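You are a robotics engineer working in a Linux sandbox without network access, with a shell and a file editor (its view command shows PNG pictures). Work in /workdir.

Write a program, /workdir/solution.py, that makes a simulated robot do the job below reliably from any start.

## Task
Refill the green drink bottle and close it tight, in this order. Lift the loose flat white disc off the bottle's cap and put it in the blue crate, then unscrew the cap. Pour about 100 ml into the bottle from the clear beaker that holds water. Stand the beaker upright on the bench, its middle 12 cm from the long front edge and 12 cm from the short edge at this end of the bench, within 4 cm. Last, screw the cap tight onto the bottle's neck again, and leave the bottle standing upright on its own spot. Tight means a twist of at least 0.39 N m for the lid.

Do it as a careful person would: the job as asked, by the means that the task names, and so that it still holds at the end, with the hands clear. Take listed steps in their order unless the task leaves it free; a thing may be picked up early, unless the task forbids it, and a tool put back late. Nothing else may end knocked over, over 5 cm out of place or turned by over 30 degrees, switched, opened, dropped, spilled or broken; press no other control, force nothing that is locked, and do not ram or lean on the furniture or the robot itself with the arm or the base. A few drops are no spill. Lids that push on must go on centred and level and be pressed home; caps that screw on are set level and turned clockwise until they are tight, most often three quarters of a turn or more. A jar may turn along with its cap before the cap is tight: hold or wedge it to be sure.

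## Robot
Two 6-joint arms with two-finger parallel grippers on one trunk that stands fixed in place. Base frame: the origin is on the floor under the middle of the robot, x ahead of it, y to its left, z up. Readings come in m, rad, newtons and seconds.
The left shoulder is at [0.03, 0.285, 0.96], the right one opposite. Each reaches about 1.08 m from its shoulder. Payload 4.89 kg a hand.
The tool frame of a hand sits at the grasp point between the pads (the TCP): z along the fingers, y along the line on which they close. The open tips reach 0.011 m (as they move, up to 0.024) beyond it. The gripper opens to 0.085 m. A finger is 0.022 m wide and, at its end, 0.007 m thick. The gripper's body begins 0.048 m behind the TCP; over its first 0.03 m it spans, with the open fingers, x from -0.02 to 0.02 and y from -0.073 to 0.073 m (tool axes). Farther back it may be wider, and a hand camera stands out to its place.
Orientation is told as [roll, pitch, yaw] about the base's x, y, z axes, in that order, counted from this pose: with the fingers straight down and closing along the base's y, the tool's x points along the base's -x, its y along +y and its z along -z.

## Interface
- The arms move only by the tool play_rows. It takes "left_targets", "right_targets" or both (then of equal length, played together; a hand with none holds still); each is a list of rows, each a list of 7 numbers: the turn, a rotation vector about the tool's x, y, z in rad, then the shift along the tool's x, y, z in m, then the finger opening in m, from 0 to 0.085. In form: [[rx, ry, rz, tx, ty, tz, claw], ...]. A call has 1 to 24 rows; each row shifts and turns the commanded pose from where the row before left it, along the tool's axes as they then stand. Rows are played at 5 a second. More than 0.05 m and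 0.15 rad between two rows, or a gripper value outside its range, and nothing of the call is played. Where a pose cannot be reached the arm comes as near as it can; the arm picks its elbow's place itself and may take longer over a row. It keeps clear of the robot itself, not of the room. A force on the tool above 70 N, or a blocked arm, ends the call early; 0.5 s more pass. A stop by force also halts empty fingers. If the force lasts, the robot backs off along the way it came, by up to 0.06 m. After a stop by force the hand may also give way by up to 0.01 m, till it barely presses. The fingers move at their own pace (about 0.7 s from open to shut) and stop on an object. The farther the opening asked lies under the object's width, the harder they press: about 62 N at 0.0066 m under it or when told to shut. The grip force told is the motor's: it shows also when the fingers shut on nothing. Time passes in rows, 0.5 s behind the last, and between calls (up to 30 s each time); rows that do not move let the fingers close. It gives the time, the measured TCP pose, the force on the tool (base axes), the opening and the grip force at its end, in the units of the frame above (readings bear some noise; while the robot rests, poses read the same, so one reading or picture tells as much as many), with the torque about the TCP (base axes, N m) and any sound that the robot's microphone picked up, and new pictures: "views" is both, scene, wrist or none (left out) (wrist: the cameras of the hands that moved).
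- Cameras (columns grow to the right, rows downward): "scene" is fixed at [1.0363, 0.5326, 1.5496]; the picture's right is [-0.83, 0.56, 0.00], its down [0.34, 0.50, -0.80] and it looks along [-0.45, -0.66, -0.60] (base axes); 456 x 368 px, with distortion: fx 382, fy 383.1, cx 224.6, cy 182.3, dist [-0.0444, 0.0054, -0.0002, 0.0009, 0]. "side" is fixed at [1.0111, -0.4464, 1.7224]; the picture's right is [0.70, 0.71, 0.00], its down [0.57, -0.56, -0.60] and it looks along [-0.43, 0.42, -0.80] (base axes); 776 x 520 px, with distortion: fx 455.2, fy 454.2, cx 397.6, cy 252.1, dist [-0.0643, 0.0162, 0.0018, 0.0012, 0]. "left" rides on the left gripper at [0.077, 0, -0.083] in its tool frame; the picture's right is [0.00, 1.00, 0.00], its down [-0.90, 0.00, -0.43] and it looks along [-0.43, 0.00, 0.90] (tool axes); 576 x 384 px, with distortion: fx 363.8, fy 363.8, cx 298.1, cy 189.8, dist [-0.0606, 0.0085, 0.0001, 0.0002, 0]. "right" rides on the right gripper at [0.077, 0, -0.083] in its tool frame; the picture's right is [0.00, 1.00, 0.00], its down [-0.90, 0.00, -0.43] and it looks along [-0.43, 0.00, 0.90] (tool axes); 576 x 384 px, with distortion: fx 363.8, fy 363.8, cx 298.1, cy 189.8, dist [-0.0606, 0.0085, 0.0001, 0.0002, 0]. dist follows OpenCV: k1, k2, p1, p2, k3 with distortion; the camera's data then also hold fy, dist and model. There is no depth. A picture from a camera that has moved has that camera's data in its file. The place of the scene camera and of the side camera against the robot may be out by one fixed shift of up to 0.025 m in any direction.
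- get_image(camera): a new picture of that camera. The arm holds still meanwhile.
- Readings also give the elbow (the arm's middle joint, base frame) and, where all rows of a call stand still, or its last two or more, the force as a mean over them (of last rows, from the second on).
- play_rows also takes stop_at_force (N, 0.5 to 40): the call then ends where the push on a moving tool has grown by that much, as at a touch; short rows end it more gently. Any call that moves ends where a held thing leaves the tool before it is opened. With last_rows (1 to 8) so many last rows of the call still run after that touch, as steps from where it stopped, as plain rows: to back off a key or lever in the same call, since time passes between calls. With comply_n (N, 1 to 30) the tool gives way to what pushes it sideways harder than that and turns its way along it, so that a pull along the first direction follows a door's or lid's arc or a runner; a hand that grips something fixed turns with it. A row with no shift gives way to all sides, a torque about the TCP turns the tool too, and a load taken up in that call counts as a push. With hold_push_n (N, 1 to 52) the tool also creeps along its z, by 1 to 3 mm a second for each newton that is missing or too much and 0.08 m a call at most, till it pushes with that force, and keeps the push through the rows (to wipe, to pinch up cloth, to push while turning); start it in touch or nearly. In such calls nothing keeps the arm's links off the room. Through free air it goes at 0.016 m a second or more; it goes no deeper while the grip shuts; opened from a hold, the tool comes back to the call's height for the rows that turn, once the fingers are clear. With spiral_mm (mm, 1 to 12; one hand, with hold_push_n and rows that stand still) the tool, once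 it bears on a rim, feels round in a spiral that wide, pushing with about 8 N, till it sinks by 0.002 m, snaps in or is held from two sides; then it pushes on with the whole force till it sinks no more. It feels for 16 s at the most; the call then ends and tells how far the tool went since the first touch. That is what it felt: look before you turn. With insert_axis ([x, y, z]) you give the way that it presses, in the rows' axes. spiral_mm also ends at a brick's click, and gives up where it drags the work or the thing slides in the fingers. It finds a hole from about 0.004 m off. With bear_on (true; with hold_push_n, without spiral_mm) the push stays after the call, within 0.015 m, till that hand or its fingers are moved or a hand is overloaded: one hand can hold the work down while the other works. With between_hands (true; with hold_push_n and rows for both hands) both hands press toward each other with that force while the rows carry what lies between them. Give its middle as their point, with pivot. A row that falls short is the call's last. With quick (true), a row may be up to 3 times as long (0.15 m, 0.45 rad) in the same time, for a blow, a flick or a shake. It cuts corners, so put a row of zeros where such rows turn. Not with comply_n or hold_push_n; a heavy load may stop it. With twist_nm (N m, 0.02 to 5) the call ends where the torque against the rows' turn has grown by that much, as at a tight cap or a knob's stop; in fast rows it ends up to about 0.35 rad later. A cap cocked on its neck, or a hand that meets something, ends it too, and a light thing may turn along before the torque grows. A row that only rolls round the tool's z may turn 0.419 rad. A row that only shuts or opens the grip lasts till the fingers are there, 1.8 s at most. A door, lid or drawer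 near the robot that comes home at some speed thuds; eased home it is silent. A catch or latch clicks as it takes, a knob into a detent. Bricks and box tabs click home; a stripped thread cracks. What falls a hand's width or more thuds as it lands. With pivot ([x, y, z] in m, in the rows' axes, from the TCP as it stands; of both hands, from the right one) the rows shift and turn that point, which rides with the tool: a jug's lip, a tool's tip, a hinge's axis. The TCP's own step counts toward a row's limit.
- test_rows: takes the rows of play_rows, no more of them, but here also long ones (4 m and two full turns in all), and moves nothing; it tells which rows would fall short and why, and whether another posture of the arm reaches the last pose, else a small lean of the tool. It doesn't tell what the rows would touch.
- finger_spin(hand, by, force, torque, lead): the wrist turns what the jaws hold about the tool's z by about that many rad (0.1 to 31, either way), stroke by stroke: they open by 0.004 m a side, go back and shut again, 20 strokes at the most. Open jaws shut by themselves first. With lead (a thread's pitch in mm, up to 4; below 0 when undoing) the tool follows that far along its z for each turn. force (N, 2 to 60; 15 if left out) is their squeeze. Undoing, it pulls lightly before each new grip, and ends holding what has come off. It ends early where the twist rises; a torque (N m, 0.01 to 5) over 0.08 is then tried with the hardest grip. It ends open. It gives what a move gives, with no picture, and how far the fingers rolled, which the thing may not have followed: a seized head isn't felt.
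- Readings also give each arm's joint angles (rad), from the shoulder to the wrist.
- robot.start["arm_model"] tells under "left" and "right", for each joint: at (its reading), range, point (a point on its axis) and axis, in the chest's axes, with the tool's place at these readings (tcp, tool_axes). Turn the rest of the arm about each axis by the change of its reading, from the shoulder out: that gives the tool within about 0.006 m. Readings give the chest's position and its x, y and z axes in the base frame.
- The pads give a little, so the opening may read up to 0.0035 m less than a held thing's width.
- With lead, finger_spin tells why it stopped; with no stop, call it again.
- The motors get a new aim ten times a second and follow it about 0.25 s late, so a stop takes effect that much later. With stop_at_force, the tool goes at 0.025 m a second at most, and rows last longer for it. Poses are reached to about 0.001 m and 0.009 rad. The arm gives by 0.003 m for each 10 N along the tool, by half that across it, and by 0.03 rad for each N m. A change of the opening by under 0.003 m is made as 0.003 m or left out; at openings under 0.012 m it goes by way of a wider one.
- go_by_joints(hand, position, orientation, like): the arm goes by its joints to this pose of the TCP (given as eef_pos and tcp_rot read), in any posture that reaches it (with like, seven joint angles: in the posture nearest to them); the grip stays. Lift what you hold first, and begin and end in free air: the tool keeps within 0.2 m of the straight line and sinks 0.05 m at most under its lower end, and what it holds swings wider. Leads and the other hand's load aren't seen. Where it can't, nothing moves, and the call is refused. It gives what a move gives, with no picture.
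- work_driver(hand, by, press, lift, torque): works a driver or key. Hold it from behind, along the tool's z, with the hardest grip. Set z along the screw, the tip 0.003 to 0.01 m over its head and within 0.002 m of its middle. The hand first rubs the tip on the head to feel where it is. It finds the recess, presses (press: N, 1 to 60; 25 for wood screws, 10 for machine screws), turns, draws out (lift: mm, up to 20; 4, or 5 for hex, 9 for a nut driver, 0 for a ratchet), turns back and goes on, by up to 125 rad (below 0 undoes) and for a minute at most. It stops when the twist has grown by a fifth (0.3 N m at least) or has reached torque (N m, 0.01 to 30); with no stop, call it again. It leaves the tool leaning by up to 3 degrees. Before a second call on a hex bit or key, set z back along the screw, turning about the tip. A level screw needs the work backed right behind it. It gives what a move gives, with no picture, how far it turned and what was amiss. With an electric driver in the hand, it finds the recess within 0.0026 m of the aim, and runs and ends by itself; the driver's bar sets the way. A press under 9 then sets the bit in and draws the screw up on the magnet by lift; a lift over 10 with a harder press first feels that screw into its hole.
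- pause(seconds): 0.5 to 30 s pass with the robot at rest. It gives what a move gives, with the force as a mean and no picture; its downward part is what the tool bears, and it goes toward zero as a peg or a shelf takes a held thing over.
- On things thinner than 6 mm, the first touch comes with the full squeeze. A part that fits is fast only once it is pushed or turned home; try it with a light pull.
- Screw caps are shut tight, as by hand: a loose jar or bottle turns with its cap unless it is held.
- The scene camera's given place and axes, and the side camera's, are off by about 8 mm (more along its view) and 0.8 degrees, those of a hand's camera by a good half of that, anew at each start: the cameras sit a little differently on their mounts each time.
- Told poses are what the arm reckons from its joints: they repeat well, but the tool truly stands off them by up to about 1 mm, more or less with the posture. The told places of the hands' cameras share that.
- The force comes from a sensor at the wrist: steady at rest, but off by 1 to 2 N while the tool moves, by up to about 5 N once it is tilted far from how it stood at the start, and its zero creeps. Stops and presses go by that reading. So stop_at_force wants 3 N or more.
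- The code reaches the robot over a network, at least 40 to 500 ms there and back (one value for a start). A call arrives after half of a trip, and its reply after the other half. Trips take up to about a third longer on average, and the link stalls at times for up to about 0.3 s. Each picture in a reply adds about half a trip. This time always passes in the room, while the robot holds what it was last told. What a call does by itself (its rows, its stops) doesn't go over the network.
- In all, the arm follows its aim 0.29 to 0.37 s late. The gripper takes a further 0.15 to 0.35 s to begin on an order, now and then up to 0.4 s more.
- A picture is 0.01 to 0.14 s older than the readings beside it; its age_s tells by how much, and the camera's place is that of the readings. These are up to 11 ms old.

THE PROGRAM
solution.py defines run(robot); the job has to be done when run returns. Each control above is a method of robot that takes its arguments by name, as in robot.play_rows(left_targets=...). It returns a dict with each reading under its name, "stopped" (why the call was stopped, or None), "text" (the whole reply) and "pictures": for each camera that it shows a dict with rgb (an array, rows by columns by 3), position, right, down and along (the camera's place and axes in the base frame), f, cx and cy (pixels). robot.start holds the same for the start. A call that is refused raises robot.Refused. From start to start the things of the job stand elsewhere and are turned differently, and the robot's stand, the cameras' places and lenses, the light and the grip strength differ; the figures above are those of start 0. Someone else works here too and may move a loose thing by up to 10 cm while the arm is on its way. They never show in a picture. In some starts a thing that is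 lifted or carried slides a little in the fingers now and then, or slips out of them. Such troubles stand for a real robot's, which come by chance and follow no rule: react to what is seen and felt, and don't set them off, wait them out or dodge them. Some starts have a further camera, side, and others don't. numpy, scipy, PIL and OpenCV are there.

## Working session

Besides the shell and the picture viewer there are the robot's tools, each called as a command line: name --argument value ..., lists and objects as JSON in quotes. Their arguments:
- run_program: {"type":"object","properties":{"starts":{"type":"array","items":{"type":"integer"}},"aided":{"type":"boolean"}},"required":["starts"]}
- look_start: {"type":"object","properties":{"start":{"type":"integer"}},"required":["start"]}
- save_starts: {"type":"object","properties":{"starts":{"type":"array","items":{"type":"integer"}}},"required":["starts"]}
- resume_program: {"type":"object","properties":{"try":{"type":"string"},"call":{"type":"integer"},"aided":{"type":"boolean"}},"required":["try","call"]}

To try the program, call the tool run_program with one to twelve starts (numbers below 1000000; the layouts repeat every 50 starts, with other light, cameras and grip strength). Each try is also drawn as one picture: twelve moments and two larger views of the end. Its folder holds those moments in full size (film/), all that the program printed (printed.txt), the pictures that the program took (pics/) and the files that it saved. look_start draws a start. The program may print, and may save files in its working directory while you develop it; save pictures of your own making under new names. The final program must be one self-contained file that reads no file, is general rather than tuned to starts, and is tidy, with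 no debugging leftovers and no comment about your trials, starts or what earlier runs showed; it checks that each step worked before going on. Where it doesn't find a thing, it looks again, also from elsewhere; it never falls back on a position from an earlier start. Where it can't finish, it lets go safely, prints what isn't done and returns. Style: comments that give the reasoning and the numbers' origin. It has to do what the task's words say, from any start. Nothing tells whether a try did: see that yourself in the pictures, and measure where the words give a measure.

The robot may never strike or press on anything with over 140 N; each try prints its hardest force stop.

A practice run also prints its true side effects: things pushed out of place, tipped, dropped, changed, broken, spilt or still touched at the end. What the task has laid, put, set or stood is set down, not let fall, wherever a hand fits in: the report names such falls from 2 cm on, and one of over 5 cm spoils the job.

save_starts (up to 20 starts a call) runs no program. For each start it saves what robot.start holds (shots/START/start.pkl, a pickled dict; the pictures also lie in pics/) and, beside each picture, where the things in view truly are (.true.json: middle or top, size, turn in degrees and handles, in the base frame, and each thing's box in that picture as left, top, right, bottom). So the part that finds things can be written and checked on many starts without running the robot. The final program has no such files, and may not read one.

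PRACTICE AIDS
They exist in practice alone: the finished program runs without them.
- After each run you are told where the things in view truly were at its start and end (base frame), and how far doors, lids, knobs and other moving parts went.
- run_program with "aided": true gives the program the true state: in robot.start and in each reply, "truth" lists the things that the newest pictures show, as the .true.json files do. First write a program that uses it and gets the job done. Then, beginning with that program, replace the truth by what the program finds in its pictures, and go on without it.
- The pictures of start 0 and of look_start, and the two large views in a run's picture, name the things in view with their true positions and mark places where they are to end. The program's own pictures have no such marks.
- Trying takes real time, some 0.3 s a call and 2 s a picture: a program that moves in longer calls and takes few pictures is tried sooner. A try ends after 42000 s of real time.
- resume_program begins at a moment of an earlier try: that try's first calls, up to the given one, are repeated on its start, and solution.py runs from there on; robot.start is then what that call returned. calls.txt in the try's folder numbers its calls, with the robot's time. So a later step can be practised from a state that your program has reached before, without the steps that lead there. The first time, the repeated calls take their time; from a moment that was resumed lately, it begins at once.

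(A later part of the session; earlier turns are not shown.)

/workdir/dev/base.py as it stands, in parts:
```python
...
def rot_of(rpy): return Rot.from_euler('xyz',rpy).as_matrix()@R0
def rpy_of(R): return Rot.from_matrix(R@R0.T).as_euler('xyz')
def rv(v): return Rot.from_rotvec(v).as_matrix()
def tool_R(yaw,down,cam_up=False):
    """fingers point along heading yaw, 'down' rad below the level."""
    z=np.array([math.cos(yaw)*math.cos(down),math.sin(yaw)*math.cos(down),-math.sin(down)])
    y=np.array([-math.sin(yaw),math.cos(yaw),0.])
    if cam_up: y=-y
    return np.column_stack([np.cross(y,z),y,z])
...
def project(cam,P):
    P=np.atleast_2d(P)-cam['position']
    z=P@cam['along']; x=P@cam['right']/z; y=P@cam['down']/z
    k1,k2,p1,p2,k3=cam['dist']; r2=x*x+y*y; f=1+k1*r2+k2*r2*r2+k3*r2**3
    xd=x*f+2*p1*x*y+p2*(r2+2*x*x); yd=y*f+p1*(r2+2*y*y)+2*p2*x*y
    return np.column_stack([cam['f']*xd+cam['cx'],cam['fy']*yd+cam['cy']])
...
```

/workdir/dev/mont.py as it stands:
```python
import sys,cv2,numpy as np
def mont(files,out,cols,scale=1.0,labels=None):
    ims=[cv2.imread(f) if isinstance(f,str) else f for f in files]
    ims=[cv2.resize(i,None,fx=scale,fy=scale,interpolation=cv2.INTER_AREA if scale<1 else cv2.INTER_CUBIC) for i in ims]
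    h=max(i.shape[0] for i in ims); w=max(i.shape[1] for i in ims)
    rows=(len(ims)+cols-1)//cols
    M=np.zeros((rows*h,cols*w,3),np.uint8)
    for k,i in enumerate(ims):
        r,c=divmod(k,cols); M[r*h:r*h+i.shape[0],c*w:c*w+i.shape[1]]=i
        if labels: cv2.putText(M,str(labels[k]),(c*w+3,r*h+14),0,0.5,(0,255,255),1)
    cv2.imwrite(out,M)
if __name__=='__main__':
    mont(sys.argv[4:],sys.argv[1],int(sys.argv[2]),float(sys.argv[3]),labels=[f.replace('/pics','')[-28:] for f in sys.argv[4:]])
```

View /tmp/a.png

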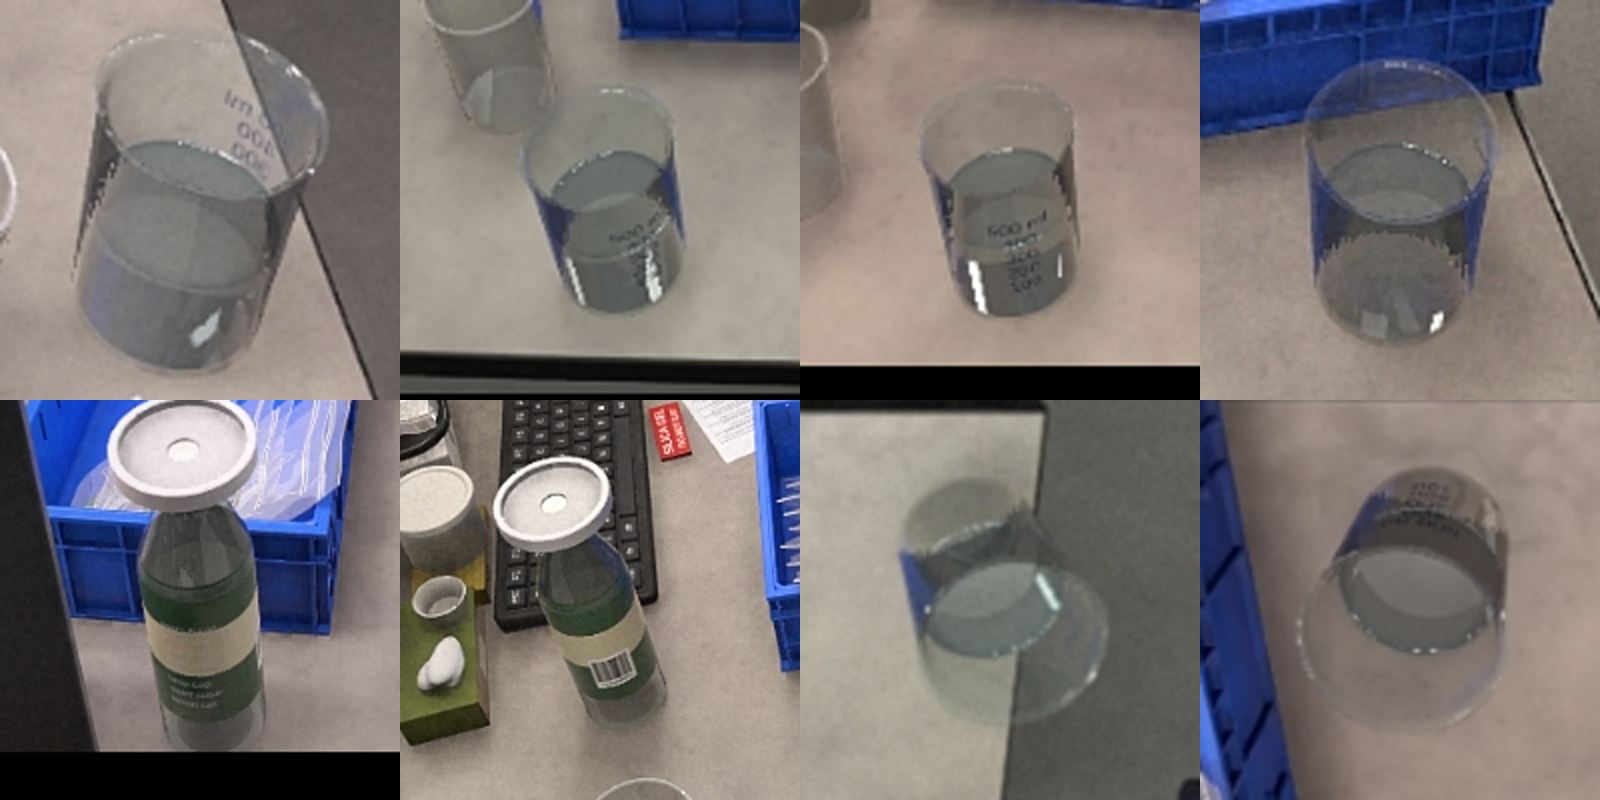

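```bash
cd /workdir; cat > dev/xarm.py <<'E'
np.set_printoptions(precision=4,suppress=True,linewidth=200)
class XArm:
    def __init__(s,robot,h):
        s.robot=robot; s.h=h; s.last=robot.start; s.sync(); s.claw=min(0.085,s.last[h+'_finger_gap'])
    def meas(s): return np.array(s.last[s.h+'_eef_pos']),rot_of(s.last[s.h+'_tcp_rot'])
    def sync(s): s.p,s.R=s.meas()
    def play(s,rows,**kw):
        kw.setdefault('views','none')
        s.last=s.robot.play_rows(**{s.h+'_targets':[list(map(float,r)) for r in rows]},**kw); return s.last
    def go(s,p=None,R=None,claw=None,step=0.04,turn=0.13,**kw):
        p=s.p if p is None else np.array(p,float); R=s.R if R is None else R
        if claw is not None: s.claw=claw
        w=Rot.from_matrix(s.R.T@R).as_rotvec()
        n=max(1,int(math.ceil(max(np.linalg.norm(p-s.p)/step,np.linalg.norm(w)/turn))))
        rows=[np.r_[w/n,(s.R@rv(w*i/n)).T@(p-s.p)/n,s.claw] for i in range(n)]
        s.p,s.R=p,R
        for i in range(0,n,24):
            r=s.play(rows[i:i+24],**kw)
            if r['stopped']: print('STOP',r['stopped']); s.sync(); break
        s.show(); return r
    def show(s,tag=''):
        mp,mR=s.meas(); r=s.last; h=s.h
        print(tag,h,'t',r['clock'],'p',mp,'err',(mp-s.p)*1000,'rot',Rot.from_matrix(mR@s.R.T).as_rotvec(),'F',r[h+'_ft_force'],'M',r[h+'_moment'],'gap',r[h+'_finger_gap'],r[h+'_grasp_force'])
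    def joints(s,p,R,like=None):
        kw={} if like is None else {'like':list(like)}
        s.last=s.robot.go_by_joints(hand=s.h,position=list(map(float,p)),orientation=list(map(float,rpy_of(R))),**kw)
        s.p,s.R=np.array(p,float),R; s.show('J'); print(s.last[s.h+'_joint angles'],s.last['stopped'])
    def pic(s): return s.robot.get_image(camera=s.h)
def truth(r): return {t['name']:t for t in (r['truth']['things'] if isinstance(r['truth'],dict) else r['truth'])}
E
cat > /tmp/main.py <<'E'
def run(robot):
    T=truth(robot.start); print(T)
    L=XArm(robot,'left'); Rr=XArm(robot,'right')
    b=np.array(T['beaker']['centre']); bo=np.array(T['drink bottle']['centre'])
    for i in range(3):
        r=robot.pause(seconds=1); 
        if i==0: print(r['text']); print(r.keys())
    L.go([b[0]-0.03,b[1],1.15]); L.pic()
    L.go([b[0]-0.0,b[1],1.0]); L.pic(); print(L.last['text'])
    L.go([b[0]+0.03,b[1],1.03],tool_R(0,math.radians(115))); L.pic()
    L.go([0.5,0.4,1.2],tool_R(0,math.pi/2))
    L.joints([0.5,0.4,1.1],tool_R(-0.6,0.3,True),[0.1,0.4,0,1.8,0.6,-1.2,0])
    R=tool_R(-0.6,0,True)
    L.go(b-0.16*R[:,2]+[0,0,0.03],R); L.pic()
    L.go(b-0.1*R[:,2]+[0,0,0.0],R); L.pic(); robot.get_image(camera='scene'); robot.get_image(camera='side')
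    for i in range(3): L.last=robot.pause(seconds=1); L.show()
    Rr.go(bo+[-0.15,-0.05,0.3],tool_R(0.3,math.radians(75))); Rr.pic()
    Rr.go(bo+[-0.1,-0.03,0.22],tool_R(0.3,math.radians(55))); Rr.pic()
    Rr.go([0.6,-0.3,1.25])
    Rr.joints([0.65,-0.25,1.15],tool_R(0.4,0,True),[0.1,0.4,0,1.8,0.6,-1.2,0])
    R=tool_R(0.4,0,True)
    Rr.go(bo-0.15*R[:,2]+[0,0,0.12],R); Rr.pic()
    R=tool_R(0.4,-0.0,True)
    Rr.go(bo-0.22*R[:,2]+[0,0,0.08],R); Rr.pic();robot.get_image(camera='scene'); robot.get_image(camera='side')
    for i in range(5): Rr.last=robot.pause(seconds=2); Rr.show()
    print(Rr.last['text'])
E
cat dev/base.py dev/xarm.py /tmp/main.py > solution.py
```

```text
(no output)
```

run_program --starts '[11]' --aided true

```text
start 11: the program ran to its end; ended at 51 s after 37 calls; force stops 0; side effects: none; picture: runs/004_start11/film.png
truly, at the start (base frame, m): plastic lid middle [0.91, -0.065, 1.014], turned -90.0 degrees; sample crate middle [0.671, -0.171, 0.83], turned -99.0 degrees; drink bottle middle [0.91, -0.065, 0.892], turned -35.0 degrees; beaker middle [0.659, 0.269, 0.841], turned -147.0 degrees; lab bench middle [0.977, -1.565, 0.39], turned -90.0 degrees
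truly, at the end (base frame, m): plastic lid middle [0.91, -0.065, 1.014], turned -90.0 degrees; sample crate middle [0.671, -0.171, 0.83], turned -99.0 degrees; drink bottle middle [0.91, -0.065, 0.892], turned -35.0 degrees; beaker middle [0.659, 0.269, 0.841], turned -147.0 degrees; lab bench middle [0.977, -1.565, 0.39], turned -90.0 degrees; sample bag middle [0.759, -0.132, 0.848], turned -9.0 degrees; sample bag middle [0.748, -0.166, 0.845], turned -9.0 degrees; sample bag middle [0.755, -0.117, 0.845], turned -9.0 degrees; sample bag middle [0.762, -0.155, 0.841], turned -9.0 degrees; sample bag middle [0.75, -0.191, 0.837], turned -9.0 degrees; sample bag middle [0.754, -0.203, 0.842], turned -9.0 degrees; sample bag middle [0.739, -0.224, 0.836], turned -9.0 degrees; lid middle [0.91, -0.065, 1.0], turned -35.0 degrees; silica gel packet middle [0.854, -0.362, 0.783], turned -84.0 degrees; test order form middle [0.774, -0.41, 0.78], its own corners [[0.743, -0.514, 0.78], [0.862, -0.473, 0.78], [0.804, -0.307, 0.78], [0.686, -0.347, 0.78]], 100% lying open; sample bag middle [0.661, -0.445, 0.783], turned 2.0 degrees
1.3, -0.4] M [-0.1, -0.01, -0.12] gap 0.0852 0.1
 right t 30.9 p [ 0.5997 -0.3005  1.2495] err [-0.3 -0.5 -0.5] rot [ 0.0027 -0.0004  0.0057] F [0.8, 1.1, -0.8] M [-0.04, 0.0, -0.11] gap 0.0852 0.1
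solution.py:101: UserWarning: Gimbal lock detected. Setting third angle to zero since it is not possible to uniquely determine all angles.
  Rr.joints([0.65,-0.25,1.15],tool_R(0.4,0,True),[0.1,0.4,0,1.8,0.6,-1.2,0])
J right t 34.4 p [ 0.6504 -0.2499  1.1502] err [0.4 0.1 0.2] rot [ 0.0007 -0.0016  0.0004] F [1.1, 1.5, -1.8] M [0.18, -0.26, -0.21] gap 0.0852 0.0
[-0.161, -0.042, 0.0, 1.965, 0.354, -1.011, 0.002] None
 right t 36.5 p [ 0.7718 -0.1231  1.0117] err [-0.0409  0.3128 -0.3   ] rot [ 0.0003 -0.0018 -0.0024] F [1.7, 0.9, -1.8] M [0.22, -0.32, -0.1] gap 0.0852 0.0
 right t 37.9 p [ 0.7067 -0.1515  0.9721] err [-0.6666 -0.828   0.1   ] rot [ 0.0006 -0.0037 -0.0004] F [2.5, 0.8, -1.7] M [0.21, -0.27, -0.04] gap 0.0852 0.1
 right t 40.9 p [ 0.7069 -0.1514  0.972 ] err [-0.4666 -0.728   0.    ] rot [ 0.0003 -0.0018 -0.0014] F [2.5, 1.2, -1.5] M [0.2, -0.25, -0.08] gap 0.0852 0.0
 right t 43.5 p [ 0.7069 -0.1514  0.972 ] err [-0.4666 -0.728   0.    ] rot [ 0.0003 -0.0018 -0.0014] F [2.2, 1.1, -1.6] M [0.2, -0.26, -0.09] gap 0.0852 0.2
 right t 46.0 p [ 0.7069 -0.1514  0.972 ] err [-0.4666 -0.728   0.    ] rot [ 0.0003 -0.0018 -0.0014] F [2.6, 1.0, -1.5] M [0.2, -0.26, -0.04] gap 0.0852 0.0
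 right t 48.6 p [ 0.7069 -0.1514  0.972 ] err [-0.4666 -0.728   0.    ] rot [ 0.0003 -0.0018 -0.0014] F [2.5, 0.9, -1.6] M [0.2, -0.27, -0.04] gap 0.0852 0.0
 right t 51.2 p [ 0.7069 -0.1514  0.972 ] err [-0.4666 -0.728   0.    ] rot [ 0.0003 -0.0018 -0.0014] F [2.5, 1.2, -1.6] M [0.21, -0.26, -0.08] gap 0.0852 0.1
clock: 51.2
left_eef_pos: [0.5672, 0.337, 0.8947]
left_tcp_rot: [0.007, 1.494, 2.548]
left_ft_force: [-2.1, -0.3, 1.0]
left_mean force: [-2.16, -0.57, 1.0]
left_moment: [-0.06, 0.18, 0.16]
left_finger_gap: 0.0852
left_grasp_force: 0.0
left_joint angles: [-0.613, 0.981, 0.0, 2.398, 4.733, 0.365, 2.939]
left_elbow: [0.3531, 0.617, 1.197]
right_eef_pos: [0.7069, -0.1514, 0.972]
right_tcp_rot: [2.897, 1.569, 0.154]
right_ft_force: [2.5, 1.2, -1.6]
right_mean force: [2.46, 1.06, -1.57]
right_moment: [0.21, -0.26, -0.08]
right_finger_gap: 0.0852
right_grasp_force: 0.1
right_joint angles: [0.094, 0.398, 0.0, 1.97, 0.801, -1.267, 0.0]
right_elbow: [0.2229, -0.3979, 1.3521]
chest position: [0.0, 0.0002, 0.96]
chest axes: [[1.0, 0.0, 0.0], [0.0, 1.0, 0.0], [0.0, 0.0, 1.0]]
```

```bash
cd /workdir; ls runs/004_start11 runs/004_start11/pics | head -70; grep -v '^left_\|^right_\|^chest' runs/004_start11/printed.txt | cut -c1-700 | head -32; python3 dev/mont.py /tmp/a.png 3 1 runs/004_start11/pics/*_{left,right}.png
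```

```text
runs/004_start11:
calls.txt
film
film.png
pics
printed.txt
solution.py

runs/004_start11/pics:
000_left.json
000_left.png
000_right.json
000_right.png
000_scene.json
000_scene.png
000_side.json
000_side.png
006_left.json
006_left.png
008_left.json
008_left.png
010_left.json
010_left.png
016_left.json
016_left.png
018_left.json
018_left.png
019_scene.json
019_scene.png
020_side.json
020_side.png
026_right.json
026_right.png
028_right.json
028_right.png
033_right.json
033_right.png
035_right.json
035_right.png
036_scene.json
036_scene.png
037_side.json
037_side.png
{'plastic lid': {'name': 'plastic lid', 'centre': [0.91, -0.065, 1.014], 'size': [0.074, 0.074, 0.011], 'yaw': -90.0, 'tilt': 0, 'foot_top_z': [1.008, 1.019]}, 'sample crate': {'name': 'sample crate', 'centre': [0.671, -0.171, 0.83], 'size': [0.225, 0.3, 0.1], 'yaw': -99.0, 'tilt': 0, 'foot_top_z': [0.78, 0.88]}, 'drink bottle': {'name': 'drink bottle', 'centre': [0.91, -0.065, 0.892], 'size': [0.064, 0.064, 0.225], 'yaw': -35.0, 'tilt': 0, 'foot_top_z': [0.78, 1.005]}, 'beaker': {'name': 'beaker', 'centre': [0.659, 0.269, 0.841], 'size': [0.092, 0.09, 0.122], 'yaw': -147.0, 'tilt': 0, 'foot_top_z': [0.78, 0.902]}, 'lab bench': {'name': 'lab bench', 'centre': [0.977, -1.565, 0.39], 'size': [
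clock: 1.6
dict_keys(['stopped', 'text', 'clock', 'left_eef_pos', 'left_tcp_rot', 'left_ft_force', 'left_mean force', 'left_moment', 'left_finger_gap', 'left_grasp_force', 'left_joint angles', 'left_elbow', 'right_eef_pos', 'right_tcp_rot', 'right_ft_force', 'right_mean force', 'right_moment', 'right_finger_gap', 'right_grasp_force', 'right_joint angles', 'right_elbow', 'chest position', 'chest axes', 'truth', 'pictures'])
 left t 7.3 p [0.6294 0.2698 1.1494] err [ 0.4  0.8 -0.6] rot [0.    0.002 0.   ] F [-0.3, 0.7, 1.0] M [-0.11, -0.01, -0.01] gap 0.0852 0.0
 left t 8.9 p [0.6592 0.2695 0.9994] err [ 0.2  0.5 -0.6] rot [0.    0.002 0.   ] F [0.3, 0.1, 0.4] M [-0.03, 0.05, 0.0] gap 0.0852 0.0
clock: 8.9
left joints allow a turn about the tool's z of: [2.967, -2.967]
 left t 10.6 p [0.6891 0.2695 1.0297] err [ 0.1  0.5 -0.3] rot [ 0.     -0.0033  0.    ] F [-1.2, 0.6, 0.2] M [-0.07, -0.17, 0.01] gap 0.0852 0.2
 left t 13.0 p [0.5004 0.4007 1.199 ] err [ 0.4  0.7 -1. ] rot [-0.004 -0.     0.002] F [0.4, 0.3, -0.5] M [-0.04, 0.06, 0.0] gap 0.0852 0.0
J left t 16.1 p [0.5001 0.4    1.0999] err [ 0.1  0.  -0.1] rot [ 0.0016 -0.0013 -0.0009] F [-2.4, -0.1, 0.5] M [-0.08, 0.03, 0.18] gap 0.0852 0.1
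[-0.93, -0.534, 0.0, 2.546, 2.149, 0.302, 1.709] None
 left t 18.0 p [0.5202 0.37   0.9294] err [-6.7463 10.6572 58.4   ] rot [0.0456 0.0643 0.0044] F [-2.0, -0.6, 1.4] M [0.0, 0.25, 0.2] gap 0.0852 0.1
 left t 19.2 p [0.5677 0.3368 0.8955] err [-8.7664 11.3358 54.5   ] rot [0.042  0.0619 0.0004] F [-3.0, -0.9, 1.0] M [-0.07, 0.19, 0.31] gap 0.0852 0.0
 left t 21.2 p [0.5673 0.3372 0.8956] err [-9.1664 11.7358 54.6   ] rot [0.0429 0.0637 0.0014] F [-2.9, -0.8, 0.4] M [-0.11, 0.13, 0.3] gap 0.0852 0.0
 left t 22.8 p [0.5673 0.3372 0.8956] err [-9.1664 11.7358 54.6   ] rot [0.0429 0.0637 0.0014] F [-2.8, -0.9, 0.9] M [-0.08, 0.19, 0.29] gap 0.0852 0.1
 left t 24.4 p [0.5673 0.3372 0.8956] err [-9.1664 11.7358 54.6   ] rot [0.0429 0.0637 0.0014] F [-3.0, -0.7, 0.4] M [-0.12, 0.12, 0.29] gap 0.0852 0.0
 right t 26.7 p [ 0.7597 -0.115   1.1929] err [-0.3  0.   0.9] rot [-0.002   0.0033 -0.0023] F [0.0, 0.8, 0.4] M [-0.1, 0.0, -0.05] gap 0.0852 0.0
 right t 28.1 p [ 0.8103 -0.0946  1.1125] err [0.3 0.4 0.5] rot [0.0016 0.0004 0.0051] F [0.3, 1.3, -0.4] M [-0.1, -0.01, -0.12] gap 0.0852 0.1
 right t 30.9 p [ 0.5997 -0.3005  1.2495] err [-0.3 -0.5 -0.5] rot [ 0.0027 -0.0004  0.0057] F [0.8, 1.1, -0.8] M [-0.04, 0.0, -0.11] gap 0.0852 0.1
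solution.py:101: UserWarning: Gimbal lock detected. Setting third angle to zero since it is not possible to uniquely determine all angles.
  Rr.joints([0.65,-0.25,1.15],tool_R(0.4,0,True),[0.1,0.4,0,1.8,0.6,-1.2,0])
J right t 34.4 p [ 0.6504 -0.2499  1.1502] err [0.4 0.1 0.2] rot [ 0.0007 -0.0016  0.0004] F [1.1, 1.5, -1.8] M [0.18, -0.26, -0.21] gap 0.0852 0.0
[-0.161, -0.042, 0.0, 1.965, 0.354, -1.011, 0.002] None
 right t 36.5 p [ 0.7718 -0.1231  1.0117] err [-0.0409  0.3128 -0.3   ] rot [ 0.0003 -0.0018 -0.0024] F [1.7, 0.9, -1.8] M [0.22, -0.32, -0.1] gap 0.0852 0.0
 right t 37.9 p [ 0.7067 -0.1515  0.9721] err [-0.6666 -0.828   0.1   ] rot [ 0.0006 -0.0037 -0.0004] F [2.5, 0.8, -1.7] M [0.21, -0.27, -0.04] gap 0.0852 0.1
 right t 40.9 p [ 0.7069 -0.1514  0.972 ] err [-0.4666 -0.728   0.    ] rot [ 0.0003 -0.0018 -0.0014] F [2.5, 1.2, -1.5] M [0.2, -0.25, -0.08] gap 0.0852 0.0
 right t 43.5 p [ 0.7069 -0.1514  0.972 ] err [-0.4666 -0.728   0.    ] rot [ 0.0003 -0.0018 -0.0014] F [2.2, 1.1, -1.6] M [0.2, -0.26, -0.09] gap 0.0852 0.2
 right t 46.0 p [ 0.7069 -0.1514  0.972 ] err [-0.4666 -0.728   0.    ] rot [ 0.0003 -0.0018 -0.0014] F [2.6, 1.0, -1.5] M [0.2, -0.26, -0.04] gap 0.0852 0.0
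 right t 48.6 p [ 0.7069 -0.1514  0.972 ] err [-0.4666 -0.728   0.    ] rot [ 0.0003 -0.0018 -0.0014] F [2.5, 0.9, -1.6] M [0.2, -0.27, -0.04] gap 0.0852 0.0
 right t 51.2 p [ 0.7069 -0.1514  0.972 ] err [-0.4666 -0.728   0.    ] rot [ 0.0003 -0.0018 -0.0014] F [2.5, 1.2, -1.6] M [0.21, -0.26, -0.08] gap 0.0852 0.1
clock: 51.2
```

View /tmp/a.png

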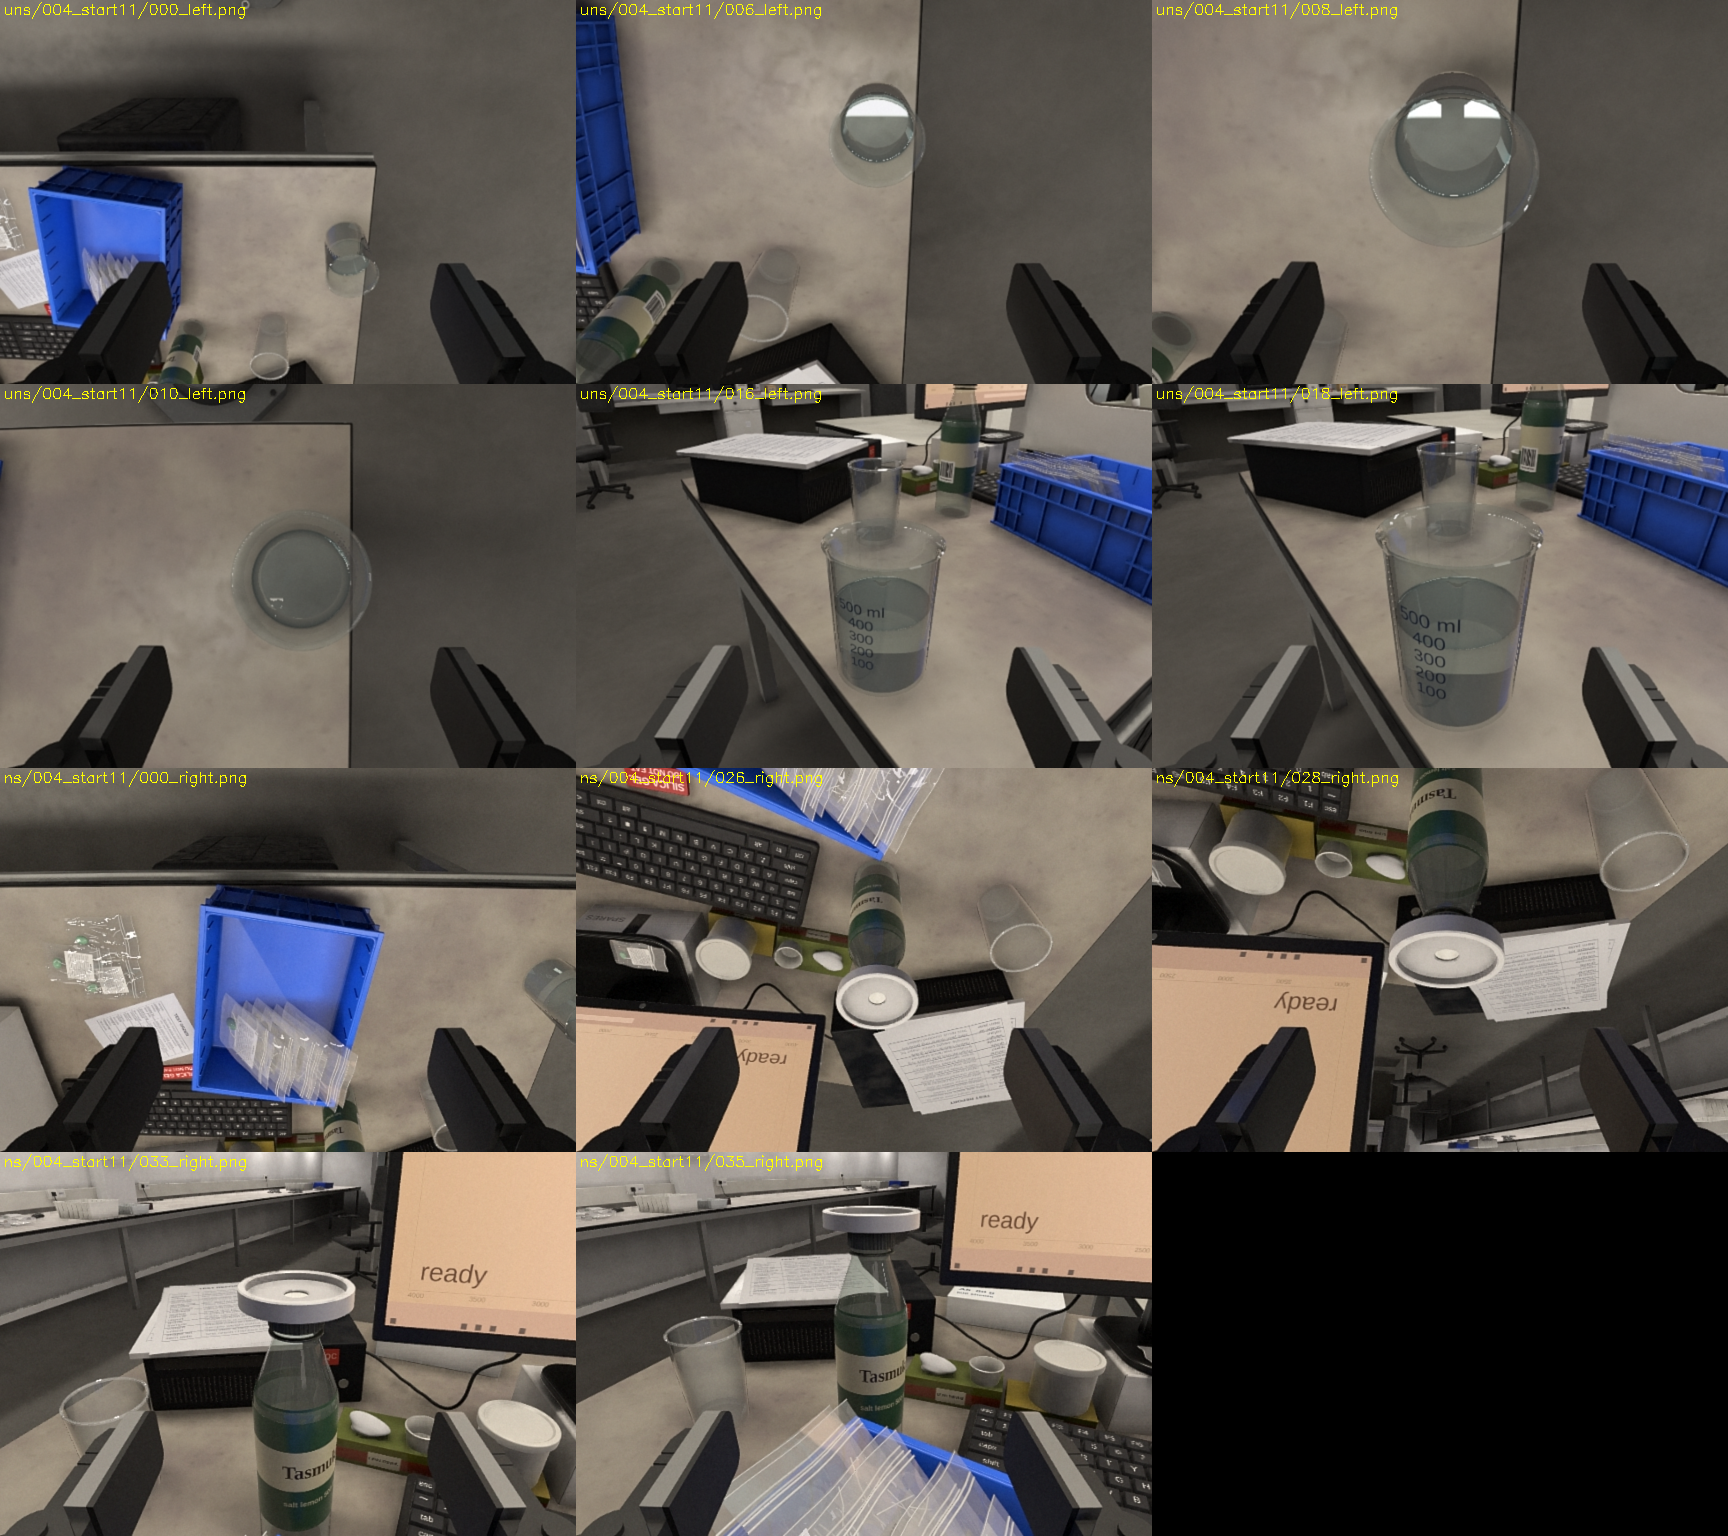

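```bash
cd /workdir; cat >> dev/mont.py <<'E'
def loadcam(png):
    import json
    c=json.load(open(png[:-4]+'.json'))
    for k in ('position','right','down','along','dist'): c[k]=np.array(c[k],float)
    c['rgb']=cv2.imread(png)[:,:,::-1].copy(); return c
E
cat > /tmp/t.py <<'E'
import sys; sys.path.insert(0,'/workdir/dev')
from base import *; from mont import *
def ortho(cam,c,z0,z1,hw,res=0.00033):
    # vertical plane through axis c facing the camera
    d=np.array(c)-cam['position'][:2]; D=np.linalg.norm(d); d/=D; n=np.array([d[1],-d[0]])
    u=np.arange(-hw,hw,res); z=np.arange(z1,z0,-res); U,Z=np.meshgrid(u,z)
    P=np.stack([c[0]+U*n[0],c[1]+U*n[1],Z],-1).reshape(-1,3)
    uv=project(cam,P).reshape(*U.shape,2).astype(np.float32)
    im=cv2.remap(cam['rgb'][:,:,::-1].copy(),uv[...,0],uv[...,1],cv2.INTER_CUBIC)
    im=(255*(im/255.)**0.75).astype(np.uint8)
    for zz in np.arange(round(z0,2),z1,0.01):
        y=int((z1-zz)/res); cv2.line(im,(0,y),(8,y),(0,255,255),1); cv2.putText(im,f'{zz:.2f}',(10,y+4),0,0.35,(0,255,255),1)
    for uu in np.arange(-0.06,0.061,0.01):
        x=int((uu+hw)/res); cv2.line(im,(x,0),(x,10),(0,255,255),1)
    print('dist',D); return im
a=ortho(loadcam('runs/004_start11/pics/018_left.png'),(0.659,0.269),0.74,0.96,0.07)
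b=ortho(loadcam('runs/004_start11/pics/035_right.png'),(0.91,-0.065),0.81,1.03,0.07)
c=ortho(loadcam('runs/004_start11/pics/033_right.png'),(0.91,-0.065),0.81,1.03,0.07)
d=ortho(loadcam('runs/004_start11/pics/016_left.png'),(0.659,0.269),0.74,0.96,0.07)
mont([a,d,b,c],'/tmp/a.png',4)
E
python3 /tmp/t.py; cat runs/004_start11/calls.txt | cut -c1-200 | head -20
```

```text
dist 0.18992556436667493
dist 0.304657512626884
dist 0.2338584614676151
dist 0.24777223411835317
1 1.6 s pause
2 3.2 s pause
3 4.8 s pause
4 7.3 s play_rows
5 7.3 s get_image
6 8.9 s play_rows
7 9.0 s get_image
8 10.6 s play_rows
9 10.6 s get_image
10 13.0 s play_rows
11 16.1 s go_by_joints
12 18.0 s play_rows
13 18.1 s get_image
14 19.2 s play_rows
15 19.3 s get_image
16 19.4 s get_image
17 19.6 s get_image
18 21.2 s pause
19 22.8 s pause
20 24.4 s pause
```

View /tmp/a.png

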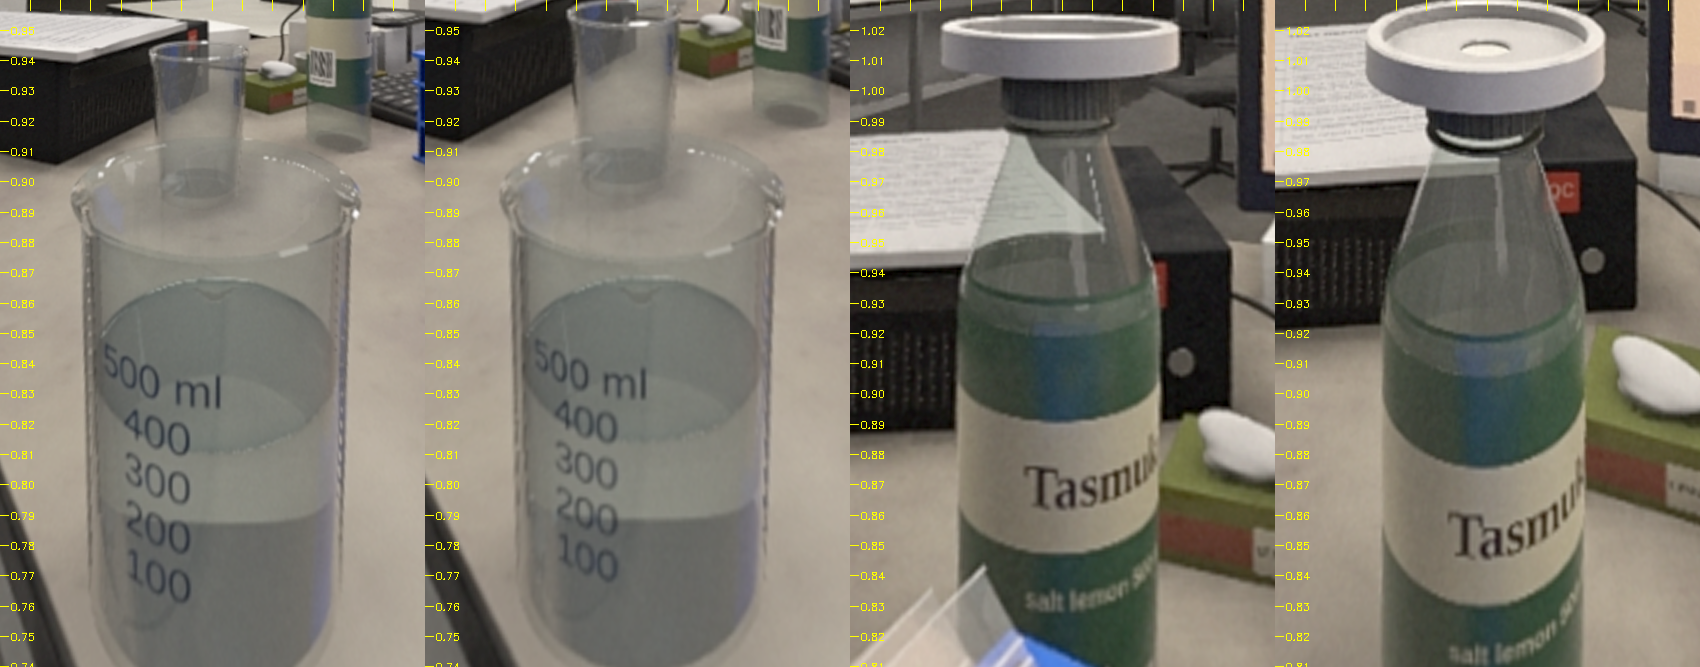

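```bash
cd /workdir; grep -ho '{"name": "sample bag"[^}]*}' shots/*/pics/*.true.json | sort -u | cut -c1-170 | head -12; cat > /tmp/t.py <<'E'
import sys; sys.path.insert(0,'/workdir/dev')
from base import *; from mont import *
L=[]
for f,p in [('019_scene',(0.53,.36,.92)),('020_side',(0.53,.36,.92)),('036_scene',(0.64,-.18,1.0)),('037_side',(0.64,-.18,1.0))]:
    c=loadcam(f'runs/004_start11/pics/{f}.png'); u,v=project(c,np.array(p))[0].astype(int)
    im=cv2.copyMakeBorder(c['rgb'][:,:,::-1].copy(),200,200,200,200,0); h=100
    im=(255*(im/255.)**0.6).astype(np.uint8)
    L.append(cv2.resize(im[v+200-h:v+200+h,u+200-h:u+200+h],(450,450),interpolation=cv2.INTER_CUBIC))
mont(L,'/tmp/a.png',4)
E
python3 /tmp/t.py; ls runs/004_start11/film; python3 -c "
import cv2;print(cv2.imread('/workdir/runs/004_start11/film.png').shape)"
```

```text
{"name": "sample bag", "centre": [0.543, -0.073, 0.845], "size": [0.104, 0.152, 0.012], "yaw": 130.0, "tilt": 48, "foot_top_z": [0.784, 0.905], "box": [160, 199, 202, 245
{"name": "sample bag", "centre": [0.543, -0.073, 0.845], "size": [0.104, 0.152, 0.012], "yaw": 130.0, "tilt": 48, "foot_top_z": [0.784, 0.905], "box": [334, 122, 417, 190
{"name": "sample bag", "centre": [0.543, -0.073, 0.845], "size": [0.104, 0.152, 0.012], "yaw": 130.0, "tilt": 48, "foot_top_z": [0.784, 0.905], "box": [381, 213, 436, 286
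{"name": "sample bag", "centre": [0.543, -0.073, 0.845], "size": [0.104, 0.152, 0.012], "yaw": 130.0, "tilt": 48, "foot_top_z": [0.784, 0.905], "box": [99, 171, 199, 221]
{"name": "sample bag", "centre": [0.55, -0.06, 0.848], "size": [0.1, 0.16, 0.012], "yaw": 130.0, "tilt": 48, "foot_top_z": [0.784, 0.911], "box": [107, 177, 201, 224]}
{"name": "sample bag", "centre": [0.55, -0.06, 0.848], "size": [0.1, 0.16, 0.012], "yaw": 130.0, "tilt": 48, "foot_top_z": [0.784, 0.911], "box": [163, 196, 206, 243]}
{"name": "sample bag", "centre": [0.55, -0.06, 0.848], "size": [0.1, 0.16, 0.012], "yaw": 130.0, "tilt": 48, "foot_top_z": [0.784, 0.911], "box": [345, 129, 425, 192]}
{"name": "sample bag", "centre": [0.55, -0.06, 0.848], "size": [0.1, 0.16, 0.012], "yaw": 130.0, "tilt": 48, "foot_top_z": [0.784, 0.911], "box": [386, 214, 437, 292]}
{"name": "sample bag", "centre": [0.561, -0.114, 0.836], "size": [0.104, 0.128, 0.012], "yaw": -95.0, "tilt": 48, "foot_top_z": [0.784, 0.887], "box": [204, 171, 240, 219
{"name": "sample bag", "centre": [0.561, -0.114, 0.836], "size": [0.104, 0.128, 0.012], "yaw": -95.0, "tilt": 48, "foot_top_z": [0.784, 0.887], "box": [278, 369, 339, 425
{"name": "sample bag", "centre": [0.561, -0.114, 0.836], "size": [0.104, 0.128, 0.012], "yaw": -95.0, "tilt": 48, "foot_top_z": [0.784, 0.887], "box": [334, 82, 418, 172]
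{"name": "sample bag", "centre": [0.561, -0.114, 0.836], "size": [0.104, 0.128, 0.012], "yaw": -95.0, "tilt": 48, "foot_top_z": [0.784, 0.887], "box": [93, 183, 165, 243]
00_0s.png
01_7s.png
02_13s.png
03_18s.png
04_19s.png
05_27s.png
06_27s.png
07_34s.png
08_38s.png
09_43s.png
10_49s.png
11_51s.png
(1000, 1280, 3)
```

View /tmp/a.png

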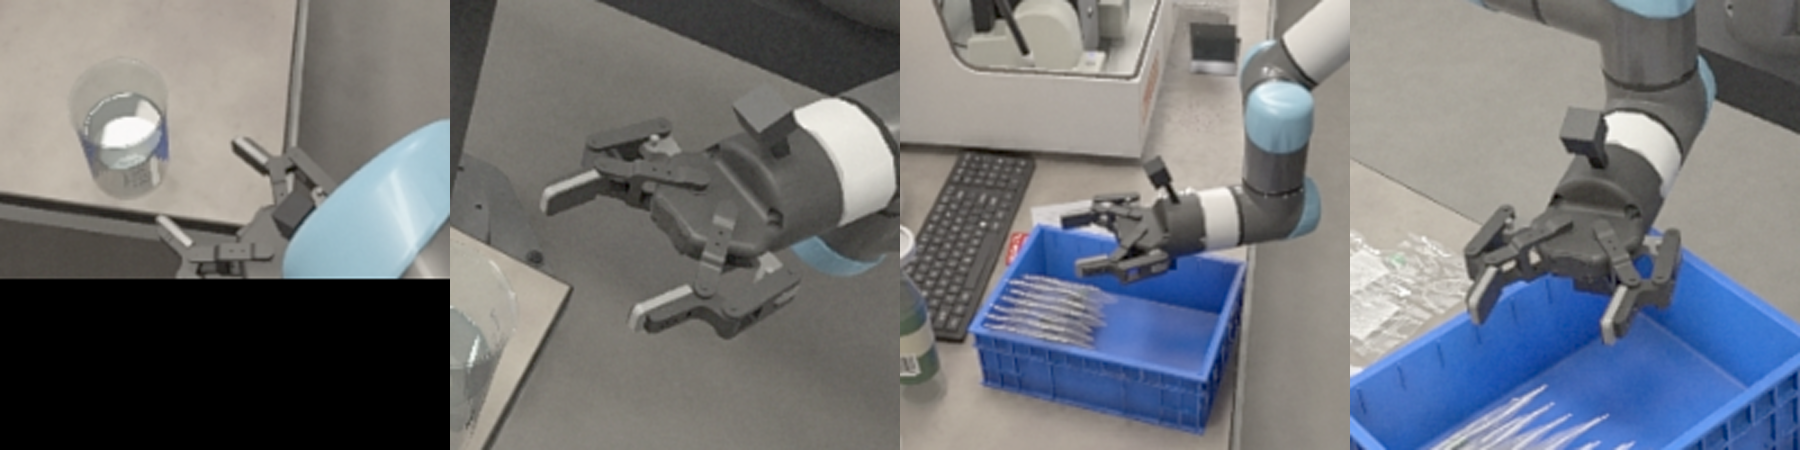

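```bash
cd /workdir; cat >> dev/xarm.py <<'E'
D=math.radians
Z=np.array([0,0,1.])
def grip(A,claw,n=4):
    A.claw=claw; A.play([[0,0,0,0,0,0,claw]]*n); A.show('grip')
def weigh(robot,A,t=3):
    r=robot.pause(seconds=t); A.last=r; print('  weigh',r['clock'],'L',r['left_mean force'],r['left_moment'],'R',r['right_mean force'],r['right_moment']); return r
def tt(robot,names=None):
    T={}
    for c in ('scene','side'):
        try: r=robot.get_image(camera=c)
        except robot.Refused: continue
        T.update(truth(r))
    for n,t in T.items():
        if n in (names or ['drink bottle','lid','beaker','plastic lid']): print('   T',{k:v for k,v in t.items() if k!='box'})
    return T
def extra(r):
    print('   TXT',r['stopped'],'|',[l for l in r['text'].split('\n') if not l.startswith(('left_','right_','chest','clock'))])
E
cat > /tmp/main.py <<'E'
def run(robot):
    T=truth(robot.start)
    L=XArm(robot,'left'); A=XArm(robot,'right')
    bo=np.array(T['drink bottle']['centre']); d=np.array(T['plastic lid']['centre']); cr=T['sample crate']
    R=tool_R(D(22),D(62)); g=d-0.003*R[:,2]
    A.go(g-0.08*R[:,2]+[0,0,0.02],R); A.pic()
    A.go(g-0.04*R[:,2]); A.pic()
    A.go(g,step=0.01)
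    for c in (0.079,0.076,0.073): grip(A,c)
    A.pic()
    A.go(g+0.05*Z,step=0.015); A.pic(); tt(robot)
    cy=D(cr['yaw']); ex=np.array([math.cos(cy),math.sin(cy),0]); ey=np.cross(Z,ex)
    c=np.array(cr['centre'])-0.058*ey
    h=ex if ex@(c-[0.06,-0.42,0])>0 else -ex
    R=tool_R(math.atan2(h[1],h[0]),D(85))
    c=c+0.03*h
    A.go([c[0],c[1],1.06],R); A.pic()
    A.go([c[0],c[1],0.83],step=0.02); A.pic()
    r=A.go([c[0],c[1],0.785],step=0.005,stop_at_force=5); extra(r); A.sync(); A.pic(); tt(robot)
    grip(A,0.085); A.pic()
    A.go([c[0],c[1],1.05],step=0.03); A.pic(); tt(robot)
    A.go([0.6,-0.3,1.2])
    R=tool_R(D(35),D(15),True)
    A.joints([0.65,-0.25,1.15],R,[0.1,0.4,0,1.8,0.6,-1.2,0])
    g=np.array([bo[0],bo[1],0.92])-0.004*R[:,2]
    A.go(g-0.09*R[:,2]+0.04*Z); A.pic()
    A.go(g-0.03*R[:,2]+0.015*Z,step=0.02); A.pic()
    A.go(g,step=0.01,stop_at_force=5); A.pic(); weigh(robot,A)
    for c in (0.068,0.065,0.062,0.055): grip(A,c)
    A.pic(); tt(robot)
    A.go(g+0.02*Z,step=0.01); weigh(robot,A)
    A.go(g+0.15*Z,step=0.02)
    W=np.array([0.62,0.08,1.07])-0.004*R[:,2]
    A.go(W,step=0.025); A.pic()
    for i in range(4): weigh(robot,A)
    T=tt(robot)
    cap=np.array([0.62,0.08,1.15])
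    Rl=tool_R(D(35),D(90))
    L.go(cap+0.09*Z+0.0*Rl[:,0],Rl); L.pic()
    L.go(cap+0.05*Z,claw=0.055); L.pic()
    L.go(cap+0.014*Z,step=0.01); L.pic()
    grip(L,0.02,6); L.pic(); A.pic(); tt(robot)
    r=robot.test_rows(left_targets=[[0,0,-0.4,0,0,0,0.02]]*6); print(r['text'][:600])
    r=robot.test_rows(left_targets=[[0,0,0.4,0,0,0,0.02]]*6); print(r['text'][:600])
    for i in range(6):
        L.go(R=rv(Z*0.12)@L.R,turn=0.04); print(L.last['right_ft_force'],L.last['right_moment'])
    tt(robot)
E
cat dev/base.py dev/xarm.py /tmp/main.py > solution.py
```

```text
(no output)
```

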